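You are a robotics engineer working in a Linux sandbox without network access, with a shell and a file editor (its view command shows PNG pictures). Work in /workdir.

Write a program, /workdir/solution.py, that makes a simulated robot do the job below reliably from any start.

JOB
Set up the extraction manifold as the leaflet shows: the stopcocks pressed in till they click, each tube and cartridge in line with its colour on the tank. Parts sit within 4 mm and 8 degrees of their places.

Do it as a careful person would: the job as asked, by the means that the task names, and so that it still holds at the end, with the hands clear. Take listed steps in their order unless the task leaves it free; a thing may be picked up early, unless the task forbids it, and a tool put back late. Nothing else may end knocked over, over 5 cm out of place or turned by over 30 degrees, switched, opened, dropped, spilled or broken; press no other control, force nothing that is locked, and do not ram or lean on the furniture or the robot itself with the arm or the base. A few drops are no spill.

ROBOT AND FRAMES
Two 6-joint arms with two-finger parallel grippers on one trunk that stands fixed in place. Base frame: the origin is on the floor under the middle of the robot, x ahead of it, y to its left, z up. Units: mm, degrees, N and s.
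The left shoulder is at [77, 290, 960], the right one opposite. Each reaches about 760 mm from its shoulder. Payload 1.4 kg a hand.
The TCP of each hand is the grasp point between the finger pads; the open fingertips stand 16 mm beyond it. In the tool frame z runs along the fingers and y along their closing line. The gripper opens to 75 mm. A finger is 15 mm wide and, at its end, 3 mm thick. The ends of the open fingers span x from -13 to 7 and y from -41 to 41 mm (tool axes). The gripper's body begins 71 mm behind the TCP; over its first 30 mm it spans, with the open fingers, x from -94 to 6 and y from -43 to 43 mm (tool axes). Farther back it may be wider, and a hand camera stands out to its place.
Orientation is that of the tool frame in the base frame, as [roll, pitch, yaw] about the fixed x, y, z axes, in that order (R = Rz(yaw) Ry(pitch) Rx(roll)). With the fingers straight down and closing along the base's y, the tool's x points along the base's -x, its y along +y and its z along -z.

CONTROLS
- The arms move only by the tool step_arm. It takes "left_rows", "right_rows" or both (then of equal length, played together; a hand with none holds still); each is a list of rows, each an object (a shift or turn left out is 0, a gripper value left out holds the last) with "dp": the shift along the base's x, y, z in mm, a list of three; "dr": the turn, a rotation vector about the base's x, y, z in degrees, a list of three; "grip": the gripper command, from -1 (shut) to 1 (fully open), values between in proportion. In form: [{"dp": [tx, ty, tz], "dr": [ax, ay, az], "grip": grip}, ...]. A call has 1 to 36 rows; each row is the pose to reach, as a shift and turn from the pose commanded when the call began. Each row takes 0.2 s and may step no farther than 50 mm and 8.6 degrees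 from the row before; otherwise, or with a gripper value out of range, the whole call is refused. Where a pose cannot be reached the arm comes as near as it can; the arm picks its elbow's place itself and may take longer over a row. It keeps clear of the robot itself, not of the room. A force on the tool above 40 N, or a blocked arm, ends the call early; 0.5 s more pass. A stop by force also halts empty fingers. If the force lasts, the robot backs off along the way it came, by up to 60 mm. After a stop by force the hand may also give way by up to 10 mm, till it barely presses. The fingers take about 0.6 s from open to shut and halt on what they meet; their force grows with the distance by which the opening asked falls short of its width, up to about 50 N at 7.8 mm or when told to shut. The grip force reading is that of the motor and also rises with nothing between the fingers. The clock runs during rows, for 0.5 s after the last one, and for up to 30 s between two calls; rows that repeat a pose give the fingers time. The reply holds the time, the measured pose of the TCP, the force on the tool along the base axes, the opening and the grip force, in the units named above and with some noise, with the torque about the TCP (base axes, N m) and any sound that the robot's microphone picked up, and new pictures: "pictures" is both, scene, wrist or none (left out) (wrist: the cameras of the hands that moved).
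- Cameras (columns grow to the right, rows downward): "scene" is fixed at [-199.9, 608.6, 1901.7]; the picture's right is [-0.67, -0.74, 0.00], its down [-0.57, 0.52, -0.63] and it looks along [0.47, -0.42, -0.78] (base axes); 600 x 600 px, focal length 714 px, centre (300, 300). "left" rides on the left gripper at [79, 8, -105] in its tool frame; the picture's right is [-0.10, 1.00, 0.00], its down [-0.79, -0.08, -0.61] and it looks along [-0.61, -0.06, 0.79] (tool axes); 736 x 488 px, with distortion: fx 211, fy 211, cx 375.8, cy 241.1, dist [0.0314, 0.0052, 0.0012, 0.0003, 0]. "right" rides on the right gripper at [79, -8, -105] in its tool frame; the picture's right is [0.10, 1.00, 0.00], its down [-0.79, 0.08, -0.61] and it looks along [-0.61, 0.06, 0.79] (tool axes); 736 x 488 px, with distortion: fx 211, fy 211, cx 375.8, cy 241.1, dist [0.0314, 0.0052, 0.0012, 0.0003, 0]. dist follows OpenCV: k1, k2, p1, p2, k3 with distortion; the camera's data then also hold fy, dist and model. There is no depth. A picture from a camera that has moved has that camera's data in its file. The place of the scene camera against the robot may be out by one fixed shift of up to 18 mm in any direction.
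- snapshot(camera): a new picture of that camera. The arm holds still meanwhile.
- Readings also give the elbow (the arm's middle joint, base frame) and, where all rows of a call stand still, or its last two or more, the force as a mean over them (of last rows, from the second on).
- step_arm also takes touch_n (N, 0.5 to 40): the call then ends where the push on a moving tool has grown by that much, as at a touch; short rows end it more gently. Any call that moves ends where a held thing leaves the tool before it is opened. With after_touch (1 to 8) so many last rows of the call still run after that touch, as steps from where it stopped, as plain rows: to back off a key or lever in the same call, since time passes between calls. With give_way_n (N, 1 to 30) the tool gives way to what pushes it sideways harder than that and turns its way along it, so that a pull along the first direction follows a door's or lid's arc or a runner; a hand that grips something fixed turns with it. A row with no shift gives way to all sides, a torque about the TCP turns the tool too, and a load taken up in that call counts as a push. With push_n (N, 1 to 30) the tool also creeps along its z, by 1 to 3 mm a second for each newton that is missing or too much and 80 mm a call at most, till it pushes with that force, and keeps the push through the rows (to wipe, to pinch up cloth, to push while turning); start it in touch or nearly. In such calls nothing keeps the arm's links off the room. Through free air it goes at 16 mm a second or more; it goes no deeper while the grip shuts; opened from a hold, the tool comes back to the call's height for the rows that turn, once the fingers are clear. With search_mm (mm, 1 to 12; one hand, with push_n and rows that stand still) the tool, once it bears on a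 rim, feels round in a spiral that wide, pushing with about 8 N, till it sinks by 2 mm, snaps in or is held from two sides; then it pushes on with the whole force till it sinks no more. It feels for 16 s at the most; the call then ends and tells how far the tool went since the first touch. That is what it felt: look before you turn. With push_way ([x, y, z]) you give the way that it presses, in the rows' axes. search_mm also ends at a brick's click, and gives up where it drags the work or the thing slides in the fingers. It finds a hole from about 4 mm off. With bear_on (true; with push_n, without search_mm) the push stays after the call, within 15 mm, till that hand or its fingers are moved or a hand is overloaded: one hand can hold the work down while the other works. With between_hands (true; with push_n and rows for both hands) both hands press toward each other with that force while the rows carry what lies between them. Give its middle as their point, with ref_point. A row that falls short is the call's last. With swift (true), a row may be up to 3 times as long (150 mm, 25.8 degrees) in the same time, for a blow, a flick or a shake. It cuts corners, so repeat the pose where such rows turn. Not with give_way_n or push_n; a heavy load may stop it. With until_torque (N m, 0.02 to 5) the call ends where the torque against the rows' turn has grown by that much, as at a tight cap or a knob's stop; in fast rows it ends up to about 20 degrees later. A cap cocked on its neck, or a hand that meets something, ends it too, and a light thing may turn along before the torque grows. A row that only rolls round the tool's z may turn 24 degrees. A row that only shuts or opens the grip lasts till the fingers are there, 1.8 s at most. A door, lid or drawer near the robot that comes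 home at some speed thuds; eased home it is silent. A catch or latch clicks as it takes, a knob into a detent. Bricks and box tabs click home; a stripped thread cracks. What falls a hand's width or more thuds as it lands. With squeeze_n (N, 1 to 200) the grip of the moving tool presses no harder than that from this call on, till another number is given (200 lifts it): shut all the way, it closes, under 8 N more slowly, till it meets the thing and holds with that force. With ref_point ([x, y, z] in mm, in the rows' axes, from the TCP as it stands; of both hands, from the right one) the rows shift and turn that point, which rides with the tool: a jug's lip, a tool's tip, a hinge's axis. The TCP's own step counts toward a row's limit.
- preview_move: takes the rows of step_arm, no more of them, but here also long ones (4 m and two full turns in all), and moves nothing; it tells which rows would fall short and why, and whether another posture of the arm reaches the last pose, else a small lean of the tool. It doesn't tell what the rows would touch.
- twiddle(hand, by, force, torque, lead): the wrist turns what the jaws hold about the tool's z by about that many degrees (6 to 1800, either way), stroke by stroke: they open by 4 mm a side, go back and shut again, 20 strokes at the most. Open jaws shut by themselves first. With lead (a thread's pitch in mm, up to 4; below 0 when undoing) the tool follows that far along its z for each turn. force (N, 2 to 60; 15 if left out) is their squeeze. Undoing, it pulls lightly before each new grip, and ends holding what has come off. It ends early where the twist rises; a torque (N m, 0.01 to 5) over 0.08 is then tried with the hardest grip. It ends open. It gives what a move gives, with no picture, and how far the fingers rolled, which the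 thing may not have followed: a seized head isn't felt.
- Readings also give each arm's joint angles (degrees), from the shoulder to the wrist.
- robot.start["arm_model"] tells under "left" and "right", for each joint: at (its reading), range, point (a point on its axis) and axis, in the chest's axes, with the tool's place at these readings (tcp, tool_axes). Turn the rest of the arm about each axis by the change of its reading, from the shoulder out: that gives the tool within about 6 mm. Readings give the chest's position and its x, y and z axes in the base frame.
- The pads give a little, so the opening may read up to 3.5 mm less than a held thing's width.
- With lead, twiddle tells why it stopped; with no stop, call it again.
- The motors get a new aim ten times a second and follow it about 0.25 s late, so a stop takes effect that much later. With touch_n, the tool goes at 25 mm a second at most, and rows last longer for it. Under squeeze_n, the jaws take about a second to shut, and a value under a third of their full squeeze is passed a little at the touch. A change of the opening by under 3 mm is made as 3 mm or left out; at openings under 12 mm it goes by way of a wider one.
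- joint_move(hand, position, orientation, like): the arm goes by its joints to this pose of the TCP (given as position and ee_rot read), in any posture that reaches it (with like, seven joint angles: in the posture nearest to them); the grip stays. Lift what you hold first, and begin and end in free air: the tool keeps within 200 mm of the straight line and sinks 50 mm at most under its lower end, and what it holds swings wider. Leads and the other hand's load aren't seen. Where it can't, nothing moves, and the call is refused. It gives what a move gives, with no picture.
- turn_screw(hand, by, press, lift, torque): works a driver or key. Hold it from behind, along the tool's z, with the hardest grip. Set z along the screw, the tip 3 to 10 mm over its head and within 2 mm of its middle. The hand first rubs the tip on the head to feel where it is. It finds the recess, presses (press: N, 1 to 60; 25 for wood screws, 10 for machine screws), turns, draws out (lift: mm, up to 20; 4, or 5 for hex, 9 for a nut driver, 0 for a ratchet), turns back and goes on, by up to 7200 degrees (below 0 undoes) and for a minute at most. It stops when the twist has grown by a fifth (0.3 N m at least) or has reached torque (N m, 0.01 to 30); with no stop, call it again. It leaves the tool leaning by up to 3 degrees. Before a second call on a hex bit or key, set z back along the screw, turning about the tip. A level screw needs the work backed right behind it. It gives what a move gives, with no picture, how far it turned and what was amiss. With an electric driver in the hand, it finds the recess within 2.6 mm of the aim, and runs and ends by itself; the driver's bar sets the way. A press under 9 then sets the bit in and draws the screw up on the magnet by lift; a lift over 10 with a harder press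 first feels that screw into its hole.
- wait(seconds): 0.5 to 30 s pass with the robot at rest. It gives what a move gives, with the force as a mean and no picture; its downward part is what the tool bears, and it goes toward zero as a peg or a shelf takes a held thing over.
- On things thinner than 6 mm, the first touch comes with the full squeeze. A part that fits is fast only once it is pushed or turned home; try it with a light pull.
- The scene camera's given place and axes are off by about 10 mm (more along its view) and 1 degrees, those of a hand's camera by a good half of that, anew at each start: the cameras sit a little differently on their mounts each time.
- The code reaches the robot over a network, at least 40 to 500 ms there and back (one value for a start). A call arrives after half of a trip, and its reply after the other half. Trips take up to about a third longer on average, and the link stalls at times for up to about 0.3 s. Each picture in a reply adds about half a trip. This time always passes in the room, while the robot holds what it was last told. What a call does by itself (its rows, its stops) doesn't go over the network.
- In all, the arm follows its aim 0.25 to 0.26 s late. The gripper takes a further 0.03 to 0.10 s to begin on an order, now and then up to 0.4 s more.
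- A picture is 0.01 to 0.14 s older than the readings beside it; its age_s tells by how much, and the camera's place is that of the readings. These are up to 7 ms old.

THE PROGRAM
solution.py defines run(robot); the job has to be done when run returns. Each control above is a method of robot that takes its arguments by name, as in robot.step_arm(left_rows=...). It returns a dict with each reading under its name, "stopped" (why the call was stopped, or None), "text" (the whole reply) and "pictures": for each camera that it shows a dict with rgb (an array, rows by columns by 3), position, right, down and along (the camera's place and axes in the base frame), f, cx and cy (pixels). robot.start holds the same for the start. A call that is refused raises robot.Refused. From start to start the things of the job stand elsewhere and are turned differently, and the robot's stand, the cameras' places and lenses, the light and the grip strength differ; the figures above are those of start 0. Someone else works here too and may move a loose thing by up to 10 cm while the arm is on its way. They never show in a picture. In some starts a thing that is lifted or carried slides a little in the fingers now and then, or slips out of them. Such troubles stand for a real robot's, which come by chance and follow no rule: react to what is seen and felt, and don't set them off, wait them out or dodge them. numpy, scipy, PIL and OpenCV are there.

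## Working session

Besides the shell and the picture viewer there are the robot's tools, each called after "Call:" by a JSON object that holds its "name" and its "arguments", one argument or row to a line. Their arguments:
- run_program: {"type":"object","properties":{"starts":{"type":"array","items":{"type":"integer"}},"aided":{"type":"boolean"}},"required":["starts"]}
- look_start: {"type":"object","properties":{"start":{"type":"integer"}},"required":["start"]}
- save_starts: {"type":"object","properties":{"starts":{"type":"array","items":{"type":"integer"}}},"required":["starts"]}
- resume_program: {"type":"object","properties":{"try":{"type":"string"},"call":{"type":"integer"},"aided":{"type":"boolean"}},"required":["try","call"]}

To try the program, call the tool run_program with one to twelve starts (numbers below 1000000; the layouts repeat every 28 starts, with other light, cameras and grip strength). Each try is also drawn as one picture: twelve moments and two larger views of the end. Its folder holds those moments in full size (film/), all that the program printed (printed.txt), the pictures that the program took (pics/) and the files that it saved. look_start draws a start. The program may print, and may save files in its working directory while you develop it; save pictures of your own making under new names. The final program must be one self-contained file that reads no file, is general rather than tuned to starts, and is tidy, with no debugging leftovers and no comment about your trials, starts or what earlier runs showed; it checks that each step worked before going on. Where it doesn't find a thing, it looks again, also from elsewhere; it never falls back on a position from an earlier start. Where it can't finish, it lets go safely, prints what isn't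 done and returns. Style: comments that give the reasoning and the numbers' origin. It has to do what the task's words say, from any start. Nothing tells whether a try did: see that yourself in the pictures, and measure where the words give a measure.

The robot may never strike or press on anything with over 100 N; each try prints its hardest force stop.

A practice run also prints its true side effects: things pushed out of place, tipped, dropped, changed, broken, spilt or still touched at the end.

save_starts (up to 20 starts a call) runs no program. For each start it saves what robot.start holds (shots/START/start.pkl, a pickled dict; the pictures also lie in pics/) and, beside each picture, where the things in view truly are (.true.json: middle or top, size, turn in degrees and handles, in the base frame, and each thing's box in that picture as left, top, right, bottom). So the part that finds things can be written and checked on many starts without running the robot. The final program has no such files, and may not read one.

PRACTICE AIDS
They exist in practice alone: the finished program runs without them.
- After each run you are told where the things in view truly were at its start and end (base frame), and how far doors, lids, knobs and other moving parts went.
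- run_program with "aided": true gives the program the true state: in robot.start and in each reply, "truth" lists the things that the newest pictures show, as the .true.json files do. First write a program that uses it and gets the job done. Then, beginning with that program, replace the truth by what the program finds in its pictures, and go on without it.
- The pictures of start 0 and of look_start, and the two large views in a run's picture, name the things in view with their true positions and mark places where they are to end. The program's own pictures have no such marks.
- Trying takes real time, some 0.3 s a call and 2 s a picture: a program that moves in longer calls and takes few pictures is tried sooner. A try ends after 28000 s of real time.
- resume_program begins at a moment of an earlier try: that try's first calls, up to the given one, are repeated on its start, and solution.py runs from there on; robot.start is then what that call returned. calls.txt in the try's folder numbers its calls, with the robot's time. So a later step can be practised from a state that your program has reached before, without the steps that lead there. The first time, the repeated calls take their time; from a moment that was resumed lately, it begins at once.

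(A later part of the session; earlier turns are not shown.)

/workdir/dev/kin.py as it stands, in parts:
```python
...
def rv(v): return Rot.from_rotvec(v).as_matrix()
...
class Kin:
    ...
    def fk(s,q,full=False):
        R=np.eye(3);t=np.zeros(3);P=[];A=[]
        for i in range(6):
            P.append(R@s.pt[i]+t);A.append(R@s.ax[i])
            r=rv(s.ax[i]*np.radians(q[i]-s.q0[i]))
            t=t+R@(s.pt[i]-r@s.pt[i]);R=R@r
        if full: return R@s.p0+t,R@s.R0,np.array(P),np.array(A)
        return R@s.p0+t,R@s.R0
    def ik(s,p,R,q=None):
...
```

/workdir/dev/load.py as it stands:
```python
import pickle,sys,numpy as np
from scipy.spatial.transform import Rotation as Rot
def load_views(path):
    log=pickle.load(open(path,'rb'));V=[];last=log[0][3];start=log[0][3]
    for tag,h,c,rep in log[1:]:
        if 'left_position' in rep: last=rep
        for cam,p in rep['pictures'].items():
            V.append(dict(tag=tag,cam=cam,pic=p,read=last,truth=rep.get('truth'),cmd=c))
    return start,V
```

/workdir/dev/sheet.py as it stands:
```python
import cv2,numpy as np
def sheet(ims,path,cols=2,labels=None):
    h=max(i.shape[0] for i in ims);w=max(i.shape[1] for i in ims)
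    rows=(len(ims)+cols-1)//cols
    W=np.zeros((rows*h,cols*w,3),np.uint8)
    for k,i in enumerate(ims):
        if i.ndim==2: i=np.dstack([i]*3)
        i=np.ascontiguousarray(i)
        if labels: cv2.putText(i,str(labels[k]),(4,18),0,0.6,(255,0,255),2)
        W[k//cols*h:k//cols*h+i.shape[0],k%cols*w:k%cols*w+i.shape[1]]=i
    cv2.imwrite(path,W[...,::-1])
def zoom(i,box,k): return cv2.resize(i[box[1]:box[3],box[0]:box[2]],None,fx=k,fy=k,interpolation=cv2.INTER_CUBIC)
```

View /workdir/tmp/s0.png

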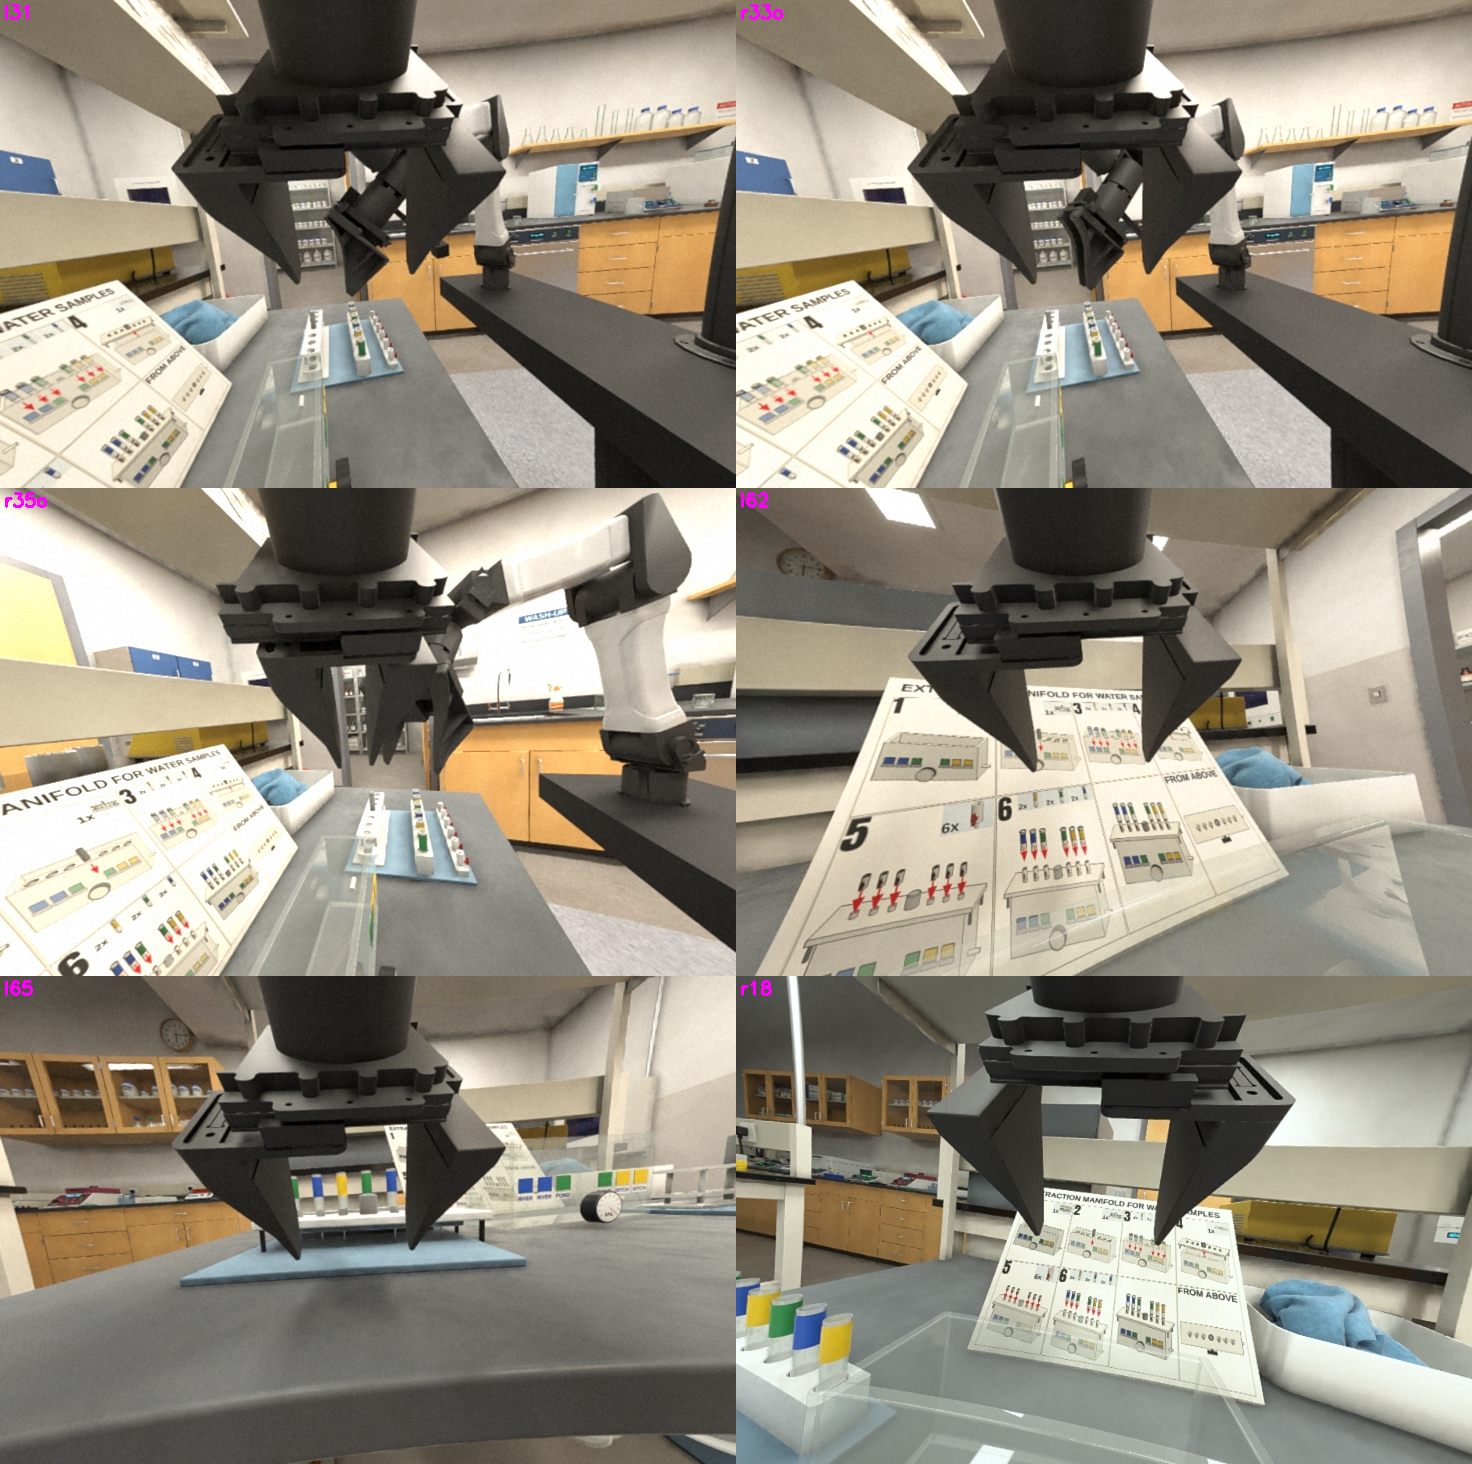

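```bash
cd /workdir; cat > dev/sfm.py <<'EOF'
import sys,cv2,pickle,numpy as np,time
sys.path.insert(0,'dev')
from load import *
from scipy.sparse import lil_matrix,coo_matrix
from scipy.sparse.linalg import spsolve
import scipy.sparse as sp
def Kof(p): return np.array([[p['f'],0,p['cx']],[0,p.get('fy',p['f']),p['cy']],[0,0,1.]])
def Rof(p): return Rot.from_matrix(np.array([p['right'],p['down'],p['along']]).T).as_matrix()
def feats(V):
    masks={}
    for c in ('left','right'):
        G=np.array([cv2.cvtColor(v['pic']['rgb'],cv2.COLOR_RGB2GRAY) for v in V if v['cam']==c])
        m=(np.percentile(G,75,axis=0)<95).astype(np.uint8); m[:190]=0;m[:,:140]=0;m[:,600:]=0
        masks[c]=255-255*cv2.dilate(m,np.ones((13,13),np.uint8))
    s=cv2.SIFT_create(3000,contrastThreshold=0.02,enable_precise_upscale=True)
    for v in V:
        p=v['pic'];k,d=s.detectAndCompute(cv2.cvtColor(p['rgb'],cv2.COLOR_RGB2GRAY),masks[v['cam']])
        uv=np.array([a.pt for a in k]);v['uv']=uv;v['sz']=np.array([a.size for a in k])
        v['d']=np.sqrt(d/d.sum(1,keepdims=True)).astype(np.float32)
        x=cv2.undistortPointsIter(uv[:,None],Kof(p),np.array(p['dist']),None,None,(3,30,1e-9))[:,0]
        r=np.c_[x,np.ones(len(x))];v['ray']=r/np.linalg.norm(r,axis=1)[:,None]
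        v['R']=Rof(p);v['c']=np.array(p['position'],float)
def match(V,tol):
    M={}
    for i in range(len(V)):
        for j in range(i):
            a,b=V[i],V[j]
            if a['R'][:,2]@b['R'][:,2]<0.5 or np.linalg.norm(a['c']-b['c'])>420: continue
            S=a['d']@b['d'].T
            k=S.argmax(1);best=S[np.arange(len(k)),k];mut=S.argmax(0)[k]==np.arange(len(k));S[np.arange(len(k)),k]=0;sec=S.max(1)
            ok=mut&((1-best)<0.6*(1-sec))&(best>0.9)
            I=np.nonzero(ok)[0];Jj=k[I]
            if len(I)<15: continue
            M[i,j]=(I,Jj)
    return M
def filt(V,M,tol):
    out={}
    for (i,j),(I,Jj) in M.items():
        a,b=V[i],V[j];ra=a['ray'][I]@a['R'].T;rb=b['ray'][Jj]@b['R'].T
        t=a['c']-b['c'];t/=np.linalg.norm(t)+1e-9
        n=np.cross(t,rb);n/=np.linalg.norm(n,axis=1)[:,None]
        ok=np.abs((n*ra).sum(1))<tol
        I,Jj=I[ok],Jj[ok]
        if len(I)<12: continue
        if tol>0.02:
            xa=a['ray'][I,:2]/a['ray'][I,2:];xb=b['ray'][Jj,:2]/b['ray'][Jj,2:]
            E,m=cv2.findEssentialMat(xa,xb,np.eye(3),cv2.RANSAC,0.999,0.004)
            if m is None or m.sum()<15: continue
            I,Jj=I[m[:,0]>0],Jj[m[:,0]>0]
        out[i,j]=(I,Jj)
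    return out
def tracks(V,M):
    par={}
    def find(x):
        while par.setdefault(x,x)!=x: par[x]=par[par[x]];x=par[x]
        return x
    for (i,j),(I,Jj) in M.items():
        for a,b in zip(I,Jj): par[find((i,a))]=find((j,b))
    T={}
    for x in list(par): T.setdefault(find(x),[]).append(x)
    return [t for t in T.values() if len(t)>=3 and len({a for a,_ in t})==len(t)]
def ba(V,T,iters=15,sig0=8):
    vi=np.array([a for t in T for a,_ in t]);ti=np.array([k for k,t in enumerate(T) for _ in t])
    ray=np.array([V[a]['ray'][b] for t in T for a,b in t]);sz=np.array([V[a]['sz'][b] for t in T for a,b in t])
    R=np.array([v['R'] for v in V]);C=np.array([v['c'] for v in V]);R0=np.array([Rof(v['pic']) for v in V]);C0=np.array([v['pic']['position'] for v in V])
    first=np.array([np.searchsorted(ti,k) for k in range(len(T))]);A=C[vi[first]].copy()
    D=np.einsum('nij,nj->ni',R[vi[first]],ray[first]);rho=np.full(len(T),1/1000.)
    e1=np.cross(ray,[0,1,0]);e1/=np.linalg.norm(e1,axis=1)[:,None];B=np.stack([e1,np.cross(ray,e1)],1)*(211/np.maximum(1,sz/4))[:,None,None]
    nv,nt=len(V),len(T)
    for it in range(iters):
        w=D[ti]+rho[ti,None]*(A[ti]-C[vi]);nr=np.linalg.norm(w,axis=1)
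        BW=np.einsum('nki,nji->nkj',B,R[vi])/nr[:,None,None]
        r=np.einsum('nkj,nj->nk',BW,w);u=w/nr[:,None]
        BW=BW-r[:,:,None]*u[:,None,:]/nr[:,None,None]
        d1=np.cross(D,[0.1,0.2,1]);d1/=np.linalg.norm(d1,axis=1)[:,None];d2=np.cross(D,d1)
        Jp=np.stack([np.einsum('nkj,nj->nk',BW,d1[ti]),np.einsum('nkj,nj->nk',BW,d2[ti]),np.einsum('nkj,nj->nk',BW,A[ti]-C[vi])/1000],2)
        Jc=np.concatenate([np.cross(BW,w[:,None,:]),-BW*rho[ti,None,None]],2)
        e=np.linalg.norm(r,axis=1);sig=max(0.3,sig0*0.7**it);wt=1/(1+(e/sig)**2)
        if it<2: Jc*=0
        Hpp=np.zeros((nt,3,3));np.add.at(Hpp,ti,np.einsum('n,nki,nkj->nij',wt,Jp,Jp));Hpp+=np.eye(3)*1e-1
        gp=np.zeros((nt,3));np.add.at(gp,ti,np.einsum('n,nki,nk->ni',wt,Jp,r))
        Hcc=np.zeros((nv,6,6));np.add.at(Hcc,vi,np.einsum('n,nki,nkj->nij',wt,Jc,Jc))
        gc=np.zeros((nv,6));np.add.at(gc,vi,np.einsum('n,nki,nk->ni',wt,Jc,r))
        pw=np.r_[[(0.3/0.08)**2]*3,[(0.3/10)**2]*3];Hcc+=np.diag(pw)
        gc+=pw*np.c_[Rot.from_matrix(R@R0.transpose(0,2,1)).as_rotvec(),C-C0]
        Hcp=np.einsum('n,nki,nkj->nij',wt,Jc,Jp)
        W=coo_matrix((Hcp.ravel(),((vi[:,None,None]*6+np.arange(6)[None,:,None]+0*np.arange(3)).ravel(),(ti[:,None,None]*3+np.arange(3)[None,None,:]+0*np.arange(6)[:,None]).ravel())),(nv*6,nt*3)).tocsr()
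        Hi=sp.bsr_matrix((np.linalg.inv(Hpp),np.arange(nt),np.arange(nt+1))).tocsr()
        S=sp.block_diag(Hcc).toarray()-(W@Hi@W.T).toarray()
        dc=-np.linalg.solve(S,gc.ravel()-W@(Hi@gp.ravel()));dp=-(Hi@(gp.ravel()+W.T@dc)).reshape(-1,3);dc=dc.reshape(-1,6)
        R=Rot.from_rotvec(dc[:,:3]).as_matrix()@R;C=C+dc[:,3:]
        D=D+dp[:,:1]*d1+dp[:,1:2]*d2;D/=np.linalg.norm(D,axis=1)[:,None];rho=np.clip(rho+dp[:,2]/1000,1e-5,1/60)
    print('obs',len(e),'tracks',nt,'med',np.median(e),'inl',(e<1).mean())
    cov=np.linalg.inv(S)
    for k,v in enumerate(V): v['R'],v['c']=R[k],C[k];v['n']=int(((vi==k)&(e<1)).sum())
    return A+D/rho[:,None],np.bincount(ti,e<1)
if __name__=='__main__':
    d=sys.argv[1];s,V=load_views(d+'/log.pkl');t=time.time()
    feats(V);M=match(V,0);print(time.time()-t,len(M))
    X=ba(V,tracks(V,filt(V,M,0.15)),25,20)
    for k in range(2): X=ba(V,tracks(V,filt(V,M,0.006)),15,2)
    pickle.dump(([(v['R'],v['c'],v['n']) for v in V],X),open(d+'/sfm.pkl','wb'))
    for v in V[::3]: print(v['tag'],v['n'],np.round(v['c']-v['pic']['position'],1),np.round(np.degrees(Rot.from_matrix(v['R']@Rof(v['pic']).T).as_rotvec()),2))
EOF
time python3 dev/sfm.py runs/004_start0; time python3 dev/sfm.py runs/004_start6
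```

```text
16.036201000213623 1318
obs 16185 tracks 3406 med 0.12429011374369159 inl 0.9243126351560087
obs 18829 tracks 3765 med 0.12964147158002082 inl 0.9476870784428275
obs 18806 tracks 3760 med 0.1291912930814722 inl 0.9483143677549718
l1 186 [7.2 5.1 1.5] [ 0.52 -1.88  0.19]
r4 55 [-0.6  1.   0.5] [-1.88  2.1   0.73]
r7 87 [0.6 0.9 1.2] [-1.83  2.39  0.98]
r10 160 [-0.6  0.1 -2.9] [-2.3   2.35  0.27]
r13 162 [-3.9  1.3 -1.8] [-1.78  2.73  0.92]
r16 341 [-1.6  1.2 -3.6] [-2.25  2.5   0.47]
r19 325 [ 4.6 -2.6 -8.4] [-3.82  1.38  0.46]
r22 257 [ 4.2 -2.  -7.9] [-3.37  1.61 -0.04]
r25 177 [ 3.  -3.1 -5.8] [-3.46  1.43  0.93]
r29 181 [ 3.5 -1.9 -4.1] [-3.31  1.35  0.72]
l31o 537 [ 3.2 -2.6 -6.7] [-3.93  1.5   0.53]
r33 343 [ 2.6 -0.  -5.1] [-3.47  1.49  0.54]
l34o 330 [ 2.6 -0.  -5.1] [-3.47  1.49  0.54]
l36 331 [-5.6  4.6  4.3] [-1.08 -1.37  0.6 ]
l38 197 [6.4 1.  1.2] [ 0.25 -2.05  0.14]
l41 76 [ 7.6 -0.4  1.2] [ 0.37 -1.84  0.4 ]
l44 167 [-0.8 -1.5  3.4] [-0.94 -1.59  0.63]
l47 259 [ 0.9 -2.3  2.8] [-0.81 -1.57  0.43]
l50 401 [-6.7 -2.8  4.8] [-1.26 -1.81  0.3 ]
l53 281 [-5.4  0.5  4.3] [-0.85 -1.41  0.4 ]
l56 200 [-4.3 -2.1  4.6] [-0.93 -1.98  0.35]
l59 187 [-2.5 -1.2  4.3] [-0.67 -2.16  0.47]
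l63 407 [-4.  -1.2  3.7] [-1.01 -1.84  0.4 ]
l66 38 [ 0.5 -2.1  5.3] [-0.81 -2.44  0.27]
15.726223707199097 1257
obs 14130 tracks 3075 med 0.12267729446933404 inl 0.9144373673036094
obs 16009 tracks 3363 med 0.12709386879624504 inl 0.9375976013492411
obs 16073 tracks 3369 med 0.12759614907895211 inl 0.9357307285509862
l1 154 [ 3.7  2.5 -4.7] [-0.37 -1.26  0.81]
r4 52 [0.5 0.7 1.6] [ 0.18  2.61 -0.51]
r7 73 [-0.4 -0.3  4.1] [-0.01  2.48 -0.51]
r10 108 [-0.1  2.6 -3.6] [0.58 2.45 0.23]
r13 146 [1.6 4.3 4. ] [1.18 2.36 0.14]
r16 216 [-2.3  3.3 -0.3] [0.67 2.58 0.35]
r19 261 [-0.9 -4.6 -4. ] [-1.96  2.31  0.39]
r22 153 [-0.5 -5.3 -6.3] [-1.28  2.66  0.33]
r25 125 [ 0.9 -3.3 -2.4] [-1.62  2.25  0.25]
r29 140 [-0.1 -4.1 -1.8] [-1.63  2.2  -0.19]
l31o 457 [-0.9 -2.7 -3.5] [-1.61  1.99  0.17]
r33 234 [-4.2 -3.4 -3.4] [-1.49  2.38  0.29]
l34o 247 [-4.2 -3.4 -3.4] [-1.48  2.37  0.29]
l36 283 [-7.3  0.9  2.2] [0.16 0.23 0.81]
l38 209 [ 4.6  1.3 -1.7] [-0.28 -0.98  0.78]
l41 94 [9.4 2.4 0.2] [-0.61 -0.82  0.84]
l44 155 [1.9 0.1 2.4] [-0.71 -0.04  0.84]
l47 276 [ 2.8 -1.7  2.7] [-1.19 -0.22  0.6 ]
l50 381 [-0.8 -0.9  0.8] [ 0.41 -0.41  0.45]
l53 236 [-5.4 -1.1  3.3] [0.22 0.3  0.66]
l56 209 [ 0.4 -0.2 -0.5] [ 0.81 -0.57  0.8 ]
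l59 195 [-0.6 -1.2  0.2] [ 0.77 -0.62  0.89]
l63 368 [-2.7 -1.7  2.2] [ 0.13 -0.2   0.62]
l66 53 [ 6.6  4.9 -2.3] [-0.04 -1.03  0.54]
real	0m34.958s
user	0m46.949s
sys	0m0.938s
/workdir/dev/sfm.py:41: RuntimeWarning: invalid value encountered in divide
  n=np.cross(t,rb);n/=np.linalg.norm(n,axis=1)[:,None]

real	0m37.765s
user	0m49.772s
sys	0m0.806s
```

```bash
cd /workdir; cat > dev/errm.py <<'EOF'
import sys,pickle
sys.path.insert(0,'dev')
from load import *
from kin import *
from sfm import Rof
np.set_printoptions(precision=2,suppress=True,linewidth=170)
def torque(k,q):
    p,R,P,A=k.fk(q,True)
    hand=p+R@np.array([-44,0,-110.])
    coms=[(1,1.2,(P[1]+P[2])/2),(2,0.85,(P[2]+P[3])/2),(3,0.46,(P[3]+P[4])/2),(4,0.35,P[5]),(5,0.75,hand)]
    t=np.zeros(6)
    for l,m,c in coms:
        for j in range(l+1): t[j]+=A[j]@np.cross(c-P[j],[0,0,-9.81*m/1000])
    return t
def prep(d):
    s,V=load_views(d+'/log.pkl');S,X=pickle.load(open(d+'/sfm.pkl','rb'))
    K={h:Kin(s['arm_model'][h]) for h in ('left','right')};mount={};prev={}
    for h in K:
        p=s['pictures'][h];R=Rot.from_euler('xyz',s[h+'_ee_rot'],degrees=True).as_matrix()
        Rs=[];ps=[]
        for v in V:
            if v['cam']==h:
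                R=Rot.from_euler('xyz',v['read'][h+'_ee_rot'],degrees=True).as_matrix();Rs.append(R.T@Rof(v['pic']));ps.append(R.T@(v['pic']['position']-v['read'][h+'_position']))
        mount[h]=(Rot.from_matrix(Rs).mean().as_matrix(),np.mean(ps,0));prev[h]=K[h].q0
    for v,(R,c,n) in zip(V,S):
        h=v['cam'];v['R'],v['c'],v['n']=R,c,n
        Rt=Rof(v['pic'])@mount[h][0].T;pt=v['pic']['position']-Rt@mount[h][1]
        q0=np.array(v['read'][h+'_joint angles'])[J]
        v['q'],e=K[h].ik(pt,Rt,q0);v['dqik']=v['q']-q0;v['tool']=(pt,Rt)
        v['tau']=torque(K[h],v['q']);v['mv']=v['q']-prev[h];prev[h]=v['q']
        _,_,v['P'],v['A']=K[h].fk(v['q'],True)
    return s,V,K,mount,X
if __name__=='__main__':
  for d in sys.argv[1:]:
    s,V,K,mount,X=prep(d)
    print(mount, np.std([v['dqik'] for v in V],0),np.mean([v['dqik'] for v in V],0))
    V=[v for v in V if v['n']>100 and not v['tag'].endswith('o')]
    for mode in (0,1,2,3):
        def res(x,pr=True):
            G=rv(x[:3]/57.3);out=[]
            for v in V:
                h=v['cam'];a=x[7:][:30] if h=='left' else x[37:]
                dq=a[:6]+(mode>=1)*a[12:18]*v['tau']+(mode>=2)*a[18:24]*np.tanh(v['tau']/0.05)+(mode>=3)*a[24:30]*np.tanh(v['mv']/1)
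                p,R=K[h].fk(v['q']+dq);Rc=R@mount[h][0]@rv(a[6:9]/57.3);c=p+R@(mount[h][1]+a[9:12])
                c0=np.array([450,0,900]);cc=G@(v['c']-c0)*(1+x[6]/100)+c0+x[3:6]
                out.append(np.r_[cc-c,np.degrees(Rot.from_matrix(G@v['R']@Rc.T).as_rotvec())*8])
            return np.r_[np.ravel(out),x*0.05] if pr else np.array(out)
        x=least_squares(res,np.zeros(67),loss='soft_l1',f_scale=0.5,max_nfev=15).x;r=res(x,False);r[:,3:]/=8
        print('mode',mode,'rms',r.std(0),'sim',x[:7])
        for a in (x[7:37],x[37:]): print('   off',a[:6],'mount',a[6:12],'comp',a[12:18],'\n      sign',a[18:24],'mv',a[24:])
EOF
time python3 dev/errm.py runs/004_start0 runs/004_start6
```

```text
{'left': (array([[-0.1 , -0.79, -0.61],
       [ 1.  , -0.08, -0.06],
       [ 0.  , -0.61,  0.79]]), array([  79.42,    6.88, -105.35])), 'right': (array([[ 0.1 , -0.79, -0.61],
       [ 1.  ,  0.08,  0.06],
       [ 0.  , -0.61,  0.79]]), array([  78.78,   -8.01, -103.84]))} [0.07 0.1  0.15 0.12 0.05 0.08] [ 0.   -0.01  0.01 -0.    0.    0.01]
mode 0 rms [2.72 0.9  2.81 0.09 0.74 0.13] sim [  0.59   0.9   -0.65  -3.57 -13.22  -4.11   0.19]
   off [ 1.73  0.8  -0.19 -1.11  0.77  1.86] mount [-0.44 -0.24  0.58 -2.28 -1.24 -7.91] comp [-0.  0.  0.  0.  0. -0.] 
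      sign [-0.  0.  0.  0.  0. -0.] mv [-0. -0. -0.  0.  0. -0.]
   off [-1.17  0.88  0.13  2.54  0.7  -1.39] mount [-0.16  0.53  0.14  2.2  -0.7   3.74] comp [0. 0. 0. 0. 0. 0.] 
      sign [0. 0. 0. 0. 0. 0.] mv [0. 0. 0. 0. 0. 0.]
mode 1 rms [3.73 2.2  2.6  0.11 0.72 0.13] sim [ 0.7   0.72  0.35 -0.48 -1.28 -0.54  0.12]
   off [ 0.66 -1.36 -0.16  0.34  1.04  0.57] mount [-0.74  0.32 -0.44  0.3   0.   -1.18] comp [ 0.    0.07 -0.04  0.41  0.96 -0.  ] 
      sign [ 0.  0.  0. -0. -0.  0.] mv [-0.  0. -0.  0. -0. -0.]
   off [-0.3   1.34 -0.25  2.15  0.52 -0.9 ] mount [ 0.17  0.87 -0.38 -0.55 -0.    0.72] comp [ 0.    0.09 -0.26  0.4  -0.54  0.  ] 
      sign [0. 0. 0. 0. 0. 0.] mv [0. 0. 0. 0. 0. 0.]
mode 2 rms [3.39 1.95 2.55 0.09 0.73 0.12] sim [ 0.67  0.77  0.32 -1.1  -2.61 -0.79  0.17]
   off [ 0.79 -0.5  -0.05  0.22  0.96  0.67] mount [-0.91  0.43 -0.36  0.48 -0.03 -2.47] comp [ 0.    0.07 -0.09  0.45  1.28 -0.  ] 
      sign [-0.   -0.5  -0.05  0.16  0.1  -0.  ] mv [ 0. -0. -0.  0. -0.  0.]
   off [-0.31  0.96 -0.81  1.31  0.71 -1.12] mount [-0.1   0.82 -0.08 -0.71 -0.22  1.61] comp [ 0.    0.02 -0.02  0.26 -0.22  0.  ] 
      sign [-0.    0.96 -0.81  1.38  0.01  0.  ] mv [0. 0. 0. 0. 0. 0.]
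mode 3 rms [3.36 1.92 2.56 0.09 0.73 0.1 ] sim [ 0.69  0.77  0.31 -1.18 -2.59 -0.88  0.11]
   off [ 0.81 -0.56 -0.05  0.23  0.97  0.69] mount [-0.93  0.42 -0.35  0.37 -0.05 -2.53] comp [ 0.    0.08 -0.07  0.32  1.21  0.  ] 
      sign [ 0.   -0.56 -0.05  0.2   0.08  0.  ] mv [-0.04 -0.02 -0.01 -0.07 -0.06 -0.01]
   off [-0.34  0.92 -0.75  1.3   0.7  -1.07] mount [-0.07  0.88 -0.09 -0.66 -0.18  1.62] comp [-0.    0.03 -0.03  0.25 -0.36  0.  ] 
      sign [-0.    0.92 -0.75  1.31 -0.02  0.02] mv [-0.07 -0.03  0.    0.03 -0.07 -0.06]
{'left': (array([[-0.1 , -0.79, -0.61],
       [ 1.  , -0.08, -0.06],
       [-0.  , -0.61,  0.79]]), array([  78.05,    7.82, -104.55])), 'right': (array([[ 0.1 , -0.79, -0.61],
       [ 1.  ,  0.08,  0.06],
       [-0.  , -0.61,  0.79]]), array([  79.75,   -6.59, -104.69]))} [0.07 0.14 0.2  0.11 0.04 0.08] [ 0.02  0.04 -0.06  0.03  0.01  0.01]
mode 0 rms [3.11 2.34 2.99 0.19 0.94 0.15] sim [-0.08  2.11  0.15 -2.89 -1.15 -1.73 -0.37]
   off [ 0.06  1.09 -1.47  2.35  0.55  1.24] mount [-0.19 -0.39 -0.09 -2.39 -0.81 -0.26] comp [ 0.  0.  0. -0.  0.  0.] 
      sign [-0. -0. -0.  0. -0. -0.] mv [-0. -0.  0. -0. -0. -0.]
   off [-0.66  1.88 -2.03  4.07 -0.57  0.59] mount [ 0.57  1.2   0.22 -1.29  0.6  -0.22] comp [0. 0. 0. 0. 0. 0.] 
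      sign [0. 0. 0. 0. 0. 0.] mv [0. 0. 0. 0. 0. 0.]
mode 1 rms [2.9  1.06 3.06 0.15 0.92 0.12] sim [ -0.01   2.22  -0.76 -10.57  -8.68  -1.06  -1.01]
   off [ 1.01  0.38 -0.1   1.17  0.44  1.98] mount [-0.6  -0.73  0.54 -7.11 -1.79 -2.16] comp [-0.    0.03  0.05  0.49  1.41  0.01] 
      sign [-0. -0.  0. -0.  0. -0.] mv [ 0. -0.  0. -0.  0. -0.]
   off [-1.15  0.47 -0.41  3.99 -1.21  1.1 ] mount [-0.41  0.52 -0.6  -1.1   0.94 -2.35] comp [0.   0.04 0.03 0.48 0.61 0.  ] 
      sign [0. 0. 0. 0. 0. 0.] mv [0. 0. 0. 0. 0. 0.]
mode 2 rms [2.93 1.01 3.15 0.1  0.92 0.12] sim [  0.02   2.24  -0.81 -10.95  -9.31  -0.87  -0.91]
   off [ 1.07  0.21 -0.09 -0.24  0.47  2.01] mount [-0.62 -0.76  0.55 -7.15 -1.82 -2.43] comp [0.   0.03 0.04 0.52 1.11 0.01] 
      sign [ 0.    0.21 -0.09  1.47  0.08  0.19] mv [ 0.  0. -0. -0.  0.  0.]
   off [-1.21  0.08 -0.11  1.55 -0.84  1.24] mount [-0.    0.89 -0.48 -0.71  1.05 -2.59] comp [-0.    0.04  0.07  0.34  0.04  0.  ] 
      sign [ 0.    0.08 -0.11  2.17  0.18  0.02] mv [0. 0. 0. 0. 0. 0.]
mode 3 rms [3.54 2.49 2.94 0.26 0.91 0.17] sim [-0.15  1.42  0.18 -0.52 -0.19 -0.28  0.13]
   off [-0.1   0.15 -0.09  0.62  0.63  0.63] mount [-0.21 -0.25 -0.59 -0.33 -0.17  0.02] comp [-0.    0.06 -0.25  0.8   0.15  0.  ] 
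      sign [-0.    0.15 -0.09  0.64 -0.11  0.  ] mv [-0.08 -0.03  0.03  0.03 -0.06 -0.1 ]
   off [-0.42  0.24 -0.17  1.25 -0.41 -0.01] mount [ 1.11  0.71  0.24 -0.26  0.13 -0.04] comp [ 0.    0.13 -0.31  0.81 -0.11 -0.  ] 
      sign [-0.    0.24 -0.17  1.24 -0.2  -0.  ] mv [ 0.05 -0.03 -0.08 -0.09 -0.01 -0.17]
real	1m3.428s
user	1m13.161s
sys	0m0.200s
```

```bash
cd /workdir; cat > dev/errm2.py <<'EOF'
from errm import *
for d in sys.argv[1:]:
    s,V,K,mount,X=prep(d)
    V=[v for v in V if v['n']>90 and not v['tag'].endswith('o')]
    c0=np.array([450,0,900])
    def skew(a): return np.array([[0,-a[2],a[1]],[a[2],0,-a[0]],[-a[1],a[0],0]])
    for mode in ('o','oc','os','ocs','ocsm'):
        A=[];b=[]
        for v in V:
            h=v['cam'];c=v['pic']['position'];Rc=Rof(v['pic']);k=np.pi/180
            Jq=np.vstack([np.cross(v['A'],c-v['P']).T*k,v['A'].T])
            Jm=np.block([[np.zeros((3,3)),v['tool'][1]],[v['tool'][1],np.zeros((3,3))]])
            a=np.hstack([Jq,Jm,Jq*v['tau']*('c' in mode),Jq*np.tanh(v['tau']/0.03)*('s' in mode)*(np.abs(np.sign([w['tau'] for w in V if w['cam']==h]).mean(0))<1),Jq*np.tanh(v['mv'])*('m' in mode)])
            g=-np.block([[-skew(c-c0)*k,np.eye(3),(c-c0)[:,None]/100],[np.eye(3),np.zeros((3,4))]])
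            A.append(np.hstack([g,a*(h=='left'),a*(h=='right')]));b.append(np.r_[v['c']-c,np.degrees(Rot.from_matrix(v['R']@Rc.T).as_rotvec())])
        A=np.array(A);b=np.array(b);W=np.array([1,1,1,8,8,8.])/0.4;w=np.ones(len(V))
        pr=1/np.r_[[100]*7,np.tile(np.r_[[2]*6,[1]*3,[5]*3,[2]*6,[1]*6,[1]*6],2)]
        for it in range(30):
            x=np.linalg.lstsq(np.vstack([(A*W[None,:,None]*w[:,None,None]).reshape(-1,67),np.diag(pr)]),np.r_[(b*W*w[:,None]).ravel(),np.zeros(67)],rcond=None)[0]
            r=b-A@x;e=np.linalg.norm(r*W,axis=1);w=1/np.sqrt(1+(e/3)**2)
        print('mode',mode,'rms',r[e<12].std(0),(e<12).sum(),len(e),'sim',x[:7])
        for a in (x[7:37],x[37:]): print('   off',a[:6],'mount',a[6:12],'comp',a[12:18],'\n      sign',a[18:24],'mv',a[24:])
        if mode=='ocs' and '0' == d[-1]:
            for v,rr in list(zip(V,r))[::2]: print(v['tag'],v['n'],rr,v['tau'])
EOF
time python3 dev/errm2.py runs/004_start0 runs/004_start6
```

```text
mode o rms [0.45 0.7  0.61 0.08 0.14 0.13] 54 58 sim [  0.55   0.91  -0.57  -3.66 -13.32  -3.54   0.13]
   off [ 1.64  0.78 -0.05 -1.3   0.7   1.25] mount [-0.14 -0.43 -0.04 -2.23 -3.33 -9.06] comp [-0.  0. -0. -0. -0. -0.] 
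      sign [ 0.  0. -0. -0.  0.  0.] mv [-0.  0.  0. -0.  0. -0.]
   off [-1.13  0.78  0.24  2.57  0.69 -1.4 ] mount [-0.57 -0.1  -0.25  1.26 -1.3   3.29] comp [-0.  0. -0.  0.  0.  0.] 
      sign [-0.  0. -0. -0.  0. -0.] mv [ 0.  0. -0. -0. -0. -0.]
mode oc rms [0.44 0.65 0.47 0.06 0.07 0.11] 56 58 sim [  0.58   0.88  -0.57  -4.36 -13.08  -4.34   0.  ]
   off [ 1.68  0.46 -0.09 -1.21  0.73  1.25] mount [-0.16 -0.77 -0.04 -2.22 -3.33 -7.83] comp [ 0.    0.03  0.02  0.26  1.49 -0.  ] 
      sign [-0.  0. -0. -0. -0.  0.] mv [-0. -0.  0.  0. -0. -0.]
   off [-1.07  0.25  0.16  2.28  0.67 -1.33] mount [-0.51 -0.23 -0.24  1.97 -1.19  4.75] comp [-0.    0.04  0.03  0.47  0.69 -0.07] 
      sign [-0.  0. -0. -0. -0. -0.] mv [-0. -0. -0. -0. -0. -0.]
mode os rms [0.45 0.7  0.59 0.09 0.14 0.11] 55 58 sim [  0.54   0.96  -0.57  -3.8  -13.22  -3.98   0.11]
   off [ 1.63  0.85 -0.05 -1.21  0.67  1.24] mount [-0.15 -0.56 -0.04 -2.32 -3.3  -8.85] comp [ 0.  0.  0. -0.  0.  0.] 
      sign [-0.   -0.    0.   -0.    0.11  0.  ] mv [-0. -0.  0. -0.  0. -0.]
   off [-1.1   0.82  0.21  2.34  0.68 -1.38] mount [-0.52 -0.19 -0.23  1.28 -1.39  3.7 ] comp [-0. -0.  0.  0.  0.  0.] 
      sign [ 0.   -0.    0.    0.35  0.08 -0.58] mv [ 0.  0. -0. -0. -0. -0.]
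mode ocs rms [0.43 0.65 0.46 0.06 0.07 0.11] 56 58 sim [  0.58   0.87  -0.58  -4.35 -13.14  -4.15   0.01]
   off [ 1.69  0.44 -0.08 -1.21  0.72  1.25] mount [-0.16 -0.77 -0.04 -2.23 -3.32 -7.85] comp [-0.    0.03  0.02  0.25  1.57 -0.  ] 
      sign [-0.    0.    0.   -0.   -0.02 -0.  ] mv [-0.  0.  0. -0. -0.  0.]
   off [-1.08  0.18  0.22  2.19  0.68 -1.34] mount [-0.5  -0.25 -0.25  1.9  -1.15  4.73] comp [-0.    0.05  0.02  0.43  0.21 -0.07] 
      sign [-0.   -0.    0.    0.14  0.08 -0.62] mv [-0.  0. -0. -0. -0. -0.]
l1 186 [ 0.12  0.95  0.74 -0.05  0.01  0.02] [ 0.    6.66  4.99  0.09 -0.   -0.  ]
r3 122 [-0.32  0.31 -0.09 -0.01  0.04  0.04] [ 0.    8.04  5.01  0.33 -0.03 -0.  ]
r8 104 [ 0.32 -0.48 -0.25  0.04 -0.01 -0.07] [ 0.    5.47  4.01  1.12  0.02 -0.  ]
r10 160 [ 0.7  -0.43  0.29 -0.06 -0.04 -0.27] [ 0.    6.02  4.91  1.12 -0.04 -0.  ]
r12 118 [-0.26  1.16 -0.8  -0.03 -0.    0.05] [ 0.   10.55  5.66  0.8   0.06 -0.  ]
r14 222 [-13.55  -2.97 -16.03  -0.32   4.65  -0.2 ] [ 0.   12.39  5.34  0.59 -0.02 -0.  ]
r16 341 [-0.17 -0.01  0.12 -0.08 -0.07 -0.05] [ 0.    9.02  6.02  1.13 -0.03 -0.  ]
r18 356 [-0.45 -0.02  0.53  0.08 -0.02  0.12] [ 0.   11.    6.02  1.11 -0.15 -0.  ]
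r20 289 [ 1.09 -1.45  0.14  0.08 -0.01 -0.1 ] [ 0.   11.41  5.88  1.03 -0.15 -0.  ]
r22 257 [ 0.2  -0.71 -0.61  0.02  0.03 -0.11] [ 0.    9.24  5.68  1.33  0.03 -0.  ]
r24 218 [-0.4   0.97 -0.   -0.   -0.06  0.12] [ 0.   10.28  5.59  0.72 -0.03 -0.  ]
r26 124 [-0.06  0.1   0.77 -0.01  0.22  0.19] [ 0.   11.1   5.42  0.55  0.08 -0.  ]
r29 181 [ 0.32  0.02 -0.43 -0.03  0.04 -0.09] [ 0.    7.7   5.46  0.83 -0.03 -0.  ]
l31 665 [-0.67  0.03 -0.36 -0.06 -0.09  0.1 ] [ 0.    8.7   4.97  0.38  0.36 -0.  ]
r33 343 [-0.33  0.22  0.45 -0.03  0.07  0.04] [ 0.    7.44  6.02  1.12 -0.01 -0.  ]
r35 288 [-0.04 -1.08  0.46  0.03  0.03 -0.04] [ 0.    7.85  5.91  1.    0.16 -0.  ]
r37 168 [ 0.18 -0.39  0.36 -0.02 -0.08 -0.07] [ 0.    6.79  4.98  0.1   0.   -0.  ]
l39 266 [-0.23  0.19  0.39  0.04  0.02 -0.01] [ 0.    9.01  5.1   0.34  0.01 -0.  ]
l43 290 [-0.06  1.04  0.05 -0.14  0.03  0.14] [ 0.   10.44  5.38  0.48  0.02 -0.  ]
l45 146 [ 0.35 -0.54 -0.05 -0.09 -0.04 -0.03] [ 0.    9.48  5.64  1.12  0.04 -0.  ]
l47 259 [ 0.03 -0.65  0.16 -0.05  0.13 -0.03] [ 0.    9.03  5.94  1.1   0.06 -0.  ]
l49 409 [-0.07 -0.18  0.15  0.02 -0.12 -0.04] [ 0.   10.3   5.86  0.96 -0.22 -0.  ]
l51 392 [ 0.34 -0.42 -0.42  0.02 -0.08 -0.09] [ 0.   11.42  6.01  1.15 -0.09 -0.  ]
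l53 281 [-0.57 -1.29 -0.67  0.1  -0.14 -0.11] [ 0.    9.16  5.79  0.92  0.16 -0.  ]
l55 187 [-0.64 -0.51  0.14  0.08 -0.04 -0.08] [ 0.   10.03  5.48  0.57  0.08 -0.  ]
l57 108 [0.17 1.37 0.45 0.01 0.02 0.11] [ 0.    8.14  4.84  0.95 -0.12 -0.  ]
l60 369 [-0.28 -1.17 -0.38  0.02  0.1  -0.12] [ 0.   12.21  6.01  1.12 -0.1  -0.  ]
l63 407 [ 0.09 -0.51 -0.83  0.06 -0.07 -0.04] [ 0.    8.08  5.95  1.04  0.   -0.  ]
l65 98 [-0.16  0.81  0.99 -0.03  0.01 -0.13] [ 0.    4.29  2.64  1.08  0.09 -0.  ]
mode ocsm rms [0.4  0.6  0.44 0.06 0.06 0.09] 56 58 sim [  0.6    0.87  -0.56  -4.21 -12.96  -4.05  -0.02]
   off [ 1.68  0.37 -0.06 -1.17  0.76  1.25] mount [-0.13 -0.78 -0.04 -2.37 -3.31 -7.89] comp [-0.    0.04  0.01  0.24  1.45  0.  ] 
      sign [-0.    0.   -0.   -0.   -0.02  0.  ] mv [-0.06 -0.02 -0.02 -0.05 -0.06 -0.03]
   off [-1.08  0.26  0.05  2.23  0.65 -1.32] mount [-0.5  -0.27 -0.24  1.77 -1.2   4.68] comp [-0.    0.04  0.04  0.39  0.14 -0.04] 
      sign [ 0.    0.   -0.    0.13  0.07 -0.31] mv [-0.07 -0.01  0.04  0.03 -0.06 -0.03]
mode o rms [0.89 0.84 0.7  0.06 0.13 0.13] 47 53 sim [ -0.08   2.3   -1.01 -11.91 -11.37   0.78  -1.02]
   off [1.25 0.66 0.2  1.3  0.33 1.17] mount [ 0.22 -0.2   0.02 -7.79 -4.21 -4.17] comp [ 0. -0. -0.  0.  0.  0.] 
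      sign [ 0.  0. -0.  0.  0. -0.] mv [-0. -0.  0. -0. -0.  0.]
   off [-1.37  0.44  0.53  3.56 -0.85  0.43] mount [-0.41  0.29 -0.12 -1.57  2.7  -6.67] comp [ 0.  0.  0.  0. -0. -0.] 
      sign [-0. -0. -0. -0. -0.  0.] mv [-0.  0. -0. -0.  0.  0.]
mode oc rms [0.8  0.79 0.65 0.05 0.09 0.11] 51 53 sim [ -0.07   2.28  -1.03 -12.32 -11.37   0.17  -1.1 ]
   off [1.29 0.36 0.   1.26 0.37 1.17] mount [ 0.25 -0.51  0.02 -7.62 -4.18 -2.91] comp [-0.    0.03  0.02  0.42  1.21  0.04] 
      sign [ 0.  0.  0. -0. -0.  0.] mv [-0.  0. -0. -0.  0. -0.]
   off [-1.31 -0.15  0.38  3.17 -0.93  0.49] mount [-0.27  0.13 -0.08 -1.7   2.44 -5.35] comp [-0.    0.04  0.07  0.46  0.79  0.  ] 
      sign [-0. -0.  0. -0.  0. -0.] mv [ 0. -0.  0. -0.  0.  0.]
mode os rms [0.89 0.82 0.67 0.08 0.13 0.11] 47 53 sim [ -0.07   2.38  -1.02 -12.04 -11.37   0.26  -1.03]
   off [1.25 0.82 0.11 1.44 0.29 1.16] mount [ 0.21 -0.34  0.02 -7.97 -4.19 -4.25] comp [-0.  0. -0. -0. -0. -0.] 
      sign [ 0.    0.   -0.    0.    0.14  0.  ] mv [ 0.  0.  0. -0. -0. -0.]
   off [-1.35  0.52  0.54  3.67 -0.87  0.47] mount [-0.35  0.15 -0.09 -1.84  2.52 -6.46] comp [ 0. -0. -0. -0. -0.  0.] 
      sign [ 0.   -0.   -0.    0.    0.12  0.04] mv [ 0.  0.  0. -0.  0.  0.]
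mode ocs rms [0.8  0.79 0.65 0.06 0.09 0.11] 51 53 sim [ -0.06   2.31  -1.03 -12.33 -11.34  -0.06  -1.1 ]
   off [ 1.29  0.41 -0.    1.25  0.38  1.17] mount [ 0.27 -0.52  0.03 -7.63 -4.21 -2.98] comp [-0.    0.03  0.02  0.44  0.89  0.04] 
      sign [ 0.    0.   -0.   -0.    0.08 -0.  ] mv [-0. -0.  0.  0. -0.  0.]
   off [-1.31 -0.1   0.42  3.17 -0.94  0.5 ] mount [-0.24  0.12 -0.08 -1.75  2.42 -5.34] comp [0.   0.04 0.06 0.46 0.25 0.  ] 
      sign [-0.   -0.   -0.   -0.    0.1   0.03] mv [-0.  0.  0. -0.  0.  0.]
mode ocsm rms [0.78 0.72 0.64 0.05 0.08 0.09] 51 53 sim [ -0.05   2.31  -1.06 -12.12 -11.55   0.04  -1.11]
   off [ 1.35  0.46 -0.12  1.31  0.39  1.17] mount [ 0.27 -0.54  0.02 -7.84 -4.22 -3.17] comp [-0.    0.03  0.03  0.39  1.    0.02] 
      sign [-0.   -0.   -0.   -0.    0.06  0.  ] mv [-0.09 -0.03 -0.01 -0.01 -0.06 -0.03]
   off [-1.33 -0.12  0.39  3.18 -0.94  0.51] mount [-0.23  0.11 -0.05 -1.79  2.13 -5.5 ] comp [-0.    0.05  0.06  0.43 -0.14 -0.  ] 
      sign [ 0.    0.    0.    0.    0.13 -0.03] mv [-0.06 -0.02  0.03  0.01 -0.07 -0.04]
real	0m1.428s
user	0m2.134s
sys	0m0.179s
```

```bash
cd /workdir; cat > dev/calviews.py <<'EOF'
# camera poses of the exploring runs in the robot's frame: bundle adjustment where it agrees with the arm model, else the model
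from errm import *
for d in sys.argv[1:]:
    s,V,K,mount,X=prep(d)
    c0=np.array([450,0,900])
    def skew(a): return np.array([[0,-a[2],a[1]],[a[2],0,-a[0]],[-a[1],a[0],0]])
    A=[];b=[]
    for v in V:
        h=v['cam'];c=v['pic']['position'];Rc=Rof(v['pic']);k=np.pi/180
        Jq=np.vstack([np.cross(v['A'],c-v['P']).T*k,v['A'].T])
        Jm=np.block([[np.zeros((3,3)),v['tool'][1]],[v['tool'][1],np.zeros((3,3))]])
        a=np.hstack([Jq,Jm,Jq*v['tau']])
        g=-np.block([[-skew(c-c0)*k,np.eye(3),(c-c0)[:,None]/100],[np.eye(3),np.zeros((3,4))]])
        A.append(np.hstack([g,a*(h=='left'),a*(h=='right')]));b.append(np.r_[v['c']-c,np.degrees(Rot.from_matrix(v['R']@Rc.T).as_rotvec())])
    A=np.array(A);b=np.array(b);W=np.array([1,1,1,8,8,8.])/0.4;w0=np.array([v['n']>60 for v in V])*1.;w=w0
    pr=1/np.r_[[100]*7,np.tile(np.r_[[1.5]*6,[.6]*3,[3]*3,[1]*6],2)]
    for it in range(30):
        x=np.linalg.lstsq(np.vstack([(A*W[None,:,None]*w[:,None,None]).reshape(-1,43),np.diag(pr)]),np.r_[(b*W*w[:,None]).ravel(),np.zeros(43)],rcond=None)[0]
        r=b-A@x;e=np.linalg.norm(r*W,axis=1);w=w0/np.sqrt(1+(e/3)**2)
    print(x)
    out=[]
    for v,a,ee in zip(V,A,e):
        dd=a[:,7:]@x[7:]
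        if ee<7 and v['n']>60:
            G=rv(x[:3]/57.3);c=G@(v['c']-c0)*(1+x[6]/100)+c0+x[3:6];R=G@v['R']
        else: c=v['pic']['position']+dd[:3];R=rv(dd[3:]/57.3)@Rof(v['pic'])
        out.append((R,c))
    pickle.dump(out,open(d+'/poses.pkl','wb'))
EOF
python3 dev/calviews.py runs/004_start0 runs/004_start6
cat > dev/meas.py <<'EOF'
import sys,pickle,cv2,numpy as np
sys.path.insert(0,'dev')
from load import *
from sheet import *
from sfm import Kof
from kin import rv
def get(d):
    s,V=load_views(d+'/log.pkl')
    for v,(R,c) in zip(V,pickle.load(open(d+'/poses.pkl','rb'))): v['R'],v['c']=R,c
    return {v['tag']:v for v in V}
def proj(v,X):
    Y=(X-v['c'])@v['R'];x=Y[...,0]/Y[...,2];y=Y[...,1]/Y[...,2];p=v['pic'];k1,k2,p1,p2,k3=p['dist'];r=x*x+y*y;g=1+r*(k1+r*(k2+r*k3))
    return np.stack([p['f']*(x*g+2*p1*x*y+p2*(r+2*x*x))+p['cx'],p['fy']*(y*g+p1*(r+2*y*y)+2*p2*x*y)+p['cy']],-1)
def rect(v,o,a,b,ra,rb,k=4,grid=10,gain=None):
    A,B=np.meshgrid(np.arange(ra[0],ra[1],1/k),np.arange(rb[1],rb[0],-1/k))
    uv=proj(v,np.array(o)+A[...,None]*a+B[...,None]*b).astype(np.float32)
    im=cv2.remap(v['pic']['rgb'],uv[...,0],uv[...,1],cv2.INTER_CUBIC)
    if gain: im=np.clip((im.astype(float)-gain[0])*255/(gain[1]-gain[0]),0,255).astype(np.uint8)
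    o=im.copy()
    for t in range(int(np.ceil(ra[0]/grid))*grid,int(ra[1]),grid):
        x=int(round((t-ra[0])*k));cv2.line(o,(x,0),(x,999),(255,0,0),1)
    for t in range(int(np.ceil(rb[0]/grid))*grid,int(rb[1]),grid):
        y=int(round((rb[1]-t)*k));cv2.line(o,(0,y),(1999,y),(255,0,0),1)
    im=cv2.addWeighted(im,.7,o,.3,0)
    for t in range(int(np.ceil(ra[0]/grid/2))*grid*2,int(ra[1]),grid*2): cv2.putText(im,str(t),(int((t-ra[0])*k)-8,im.shape[0]-4),0,.4,(255,0,0),1)
    for t in range(int(np.ceil(rb[0]/grid))*grid,int(rb[1]),grid): cv2.putText(im,str(t),(0,int((rb[1]-t)*k)+3),0,.4,(255,0,0),1)
    return im
def frame(v,name):
    t=[t for t in v['truth'] if name in t['name']][0];y=np.radians(t['yaw'])
    return np.array([*t['centre'][:2],t['foot_top_z'][0]]),np.array([np.cos(y),np.sin(y),0]),np.array([-np.sin(y),np.cos(y),0])
Z=np.array([0,0,1.])
EOF
python3 -c "
import sys;sys.path.insert(0,'dev')
from meas import *
P=get('runs/004_start0')
o,a,b=frame(P['l39'],'lid')
ims=[rect(P['l39'],o+Z*40,a,b,(-150,150),(-60,60),2.5),rect(P['l39'],o+Z*47,a,b,(-150,150),(-60,60),2.5)]
o,a,b=frame(P['r14'],'rack')
ims+=[rect(P['r11'],o+Z*72,a,b,(-150,150),(-60,60),2.5),rect(P['r12'],o+Z*72,a,b,(-150,150),(-60,60),2.5)]
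ims+=[rect(P['r10'],o,a,Z,(-150,150),(-20,120),2.5),rect(P['r15'],o,a,Z,(-150,150),(-20,120),2.5)]
o,a,b=frame(P['r14'],'tank')
ims+=[rect(P['r28'],o-b*25,a,Z,(-150,150),(-10,130),2.5),rect(P['l56'],o+Z*125,a,b,(-150,150),(-70,70),2.5,gain=(60,200))]
sheet(ims,'tmp/s0.png',2)
"
```

```text
[  0.57   0.9   -0.57  -4.42 -13.05  -4.39   0.02   1.66   0.4   -0.01  -1.26   0.7    1.33  -0.16  -0.72   0.05  -2.2   -3.15  -7.77   0.     0.03   0.02   0.25   1.35
  -0.    -1.09   0.22   0.17   2.3    0.69  -1.41  -0.54  -0.22  -0.16   1.98  -0.87   4.63   0.     0.04   0.03   0.45   0.62  -0.02]
[ -0.08   2.23  -1.02 -12.25 -11.19   0.29  -1.12   1.23   0.39  -0.17   1.3    0.34   1.23   0.24  -0.56   0.12  -7.54  -4.16  -3.    -0.     0.03   0.05   0.38   1.38
   0.01  -1.35  -0.33   0.53   3.16  -0.8    0.52  -0.4    0.18  -0.17  -1.42   2.98  -5.02  -0.     0.05   0.04   0.52   0.75   0.  ]
```

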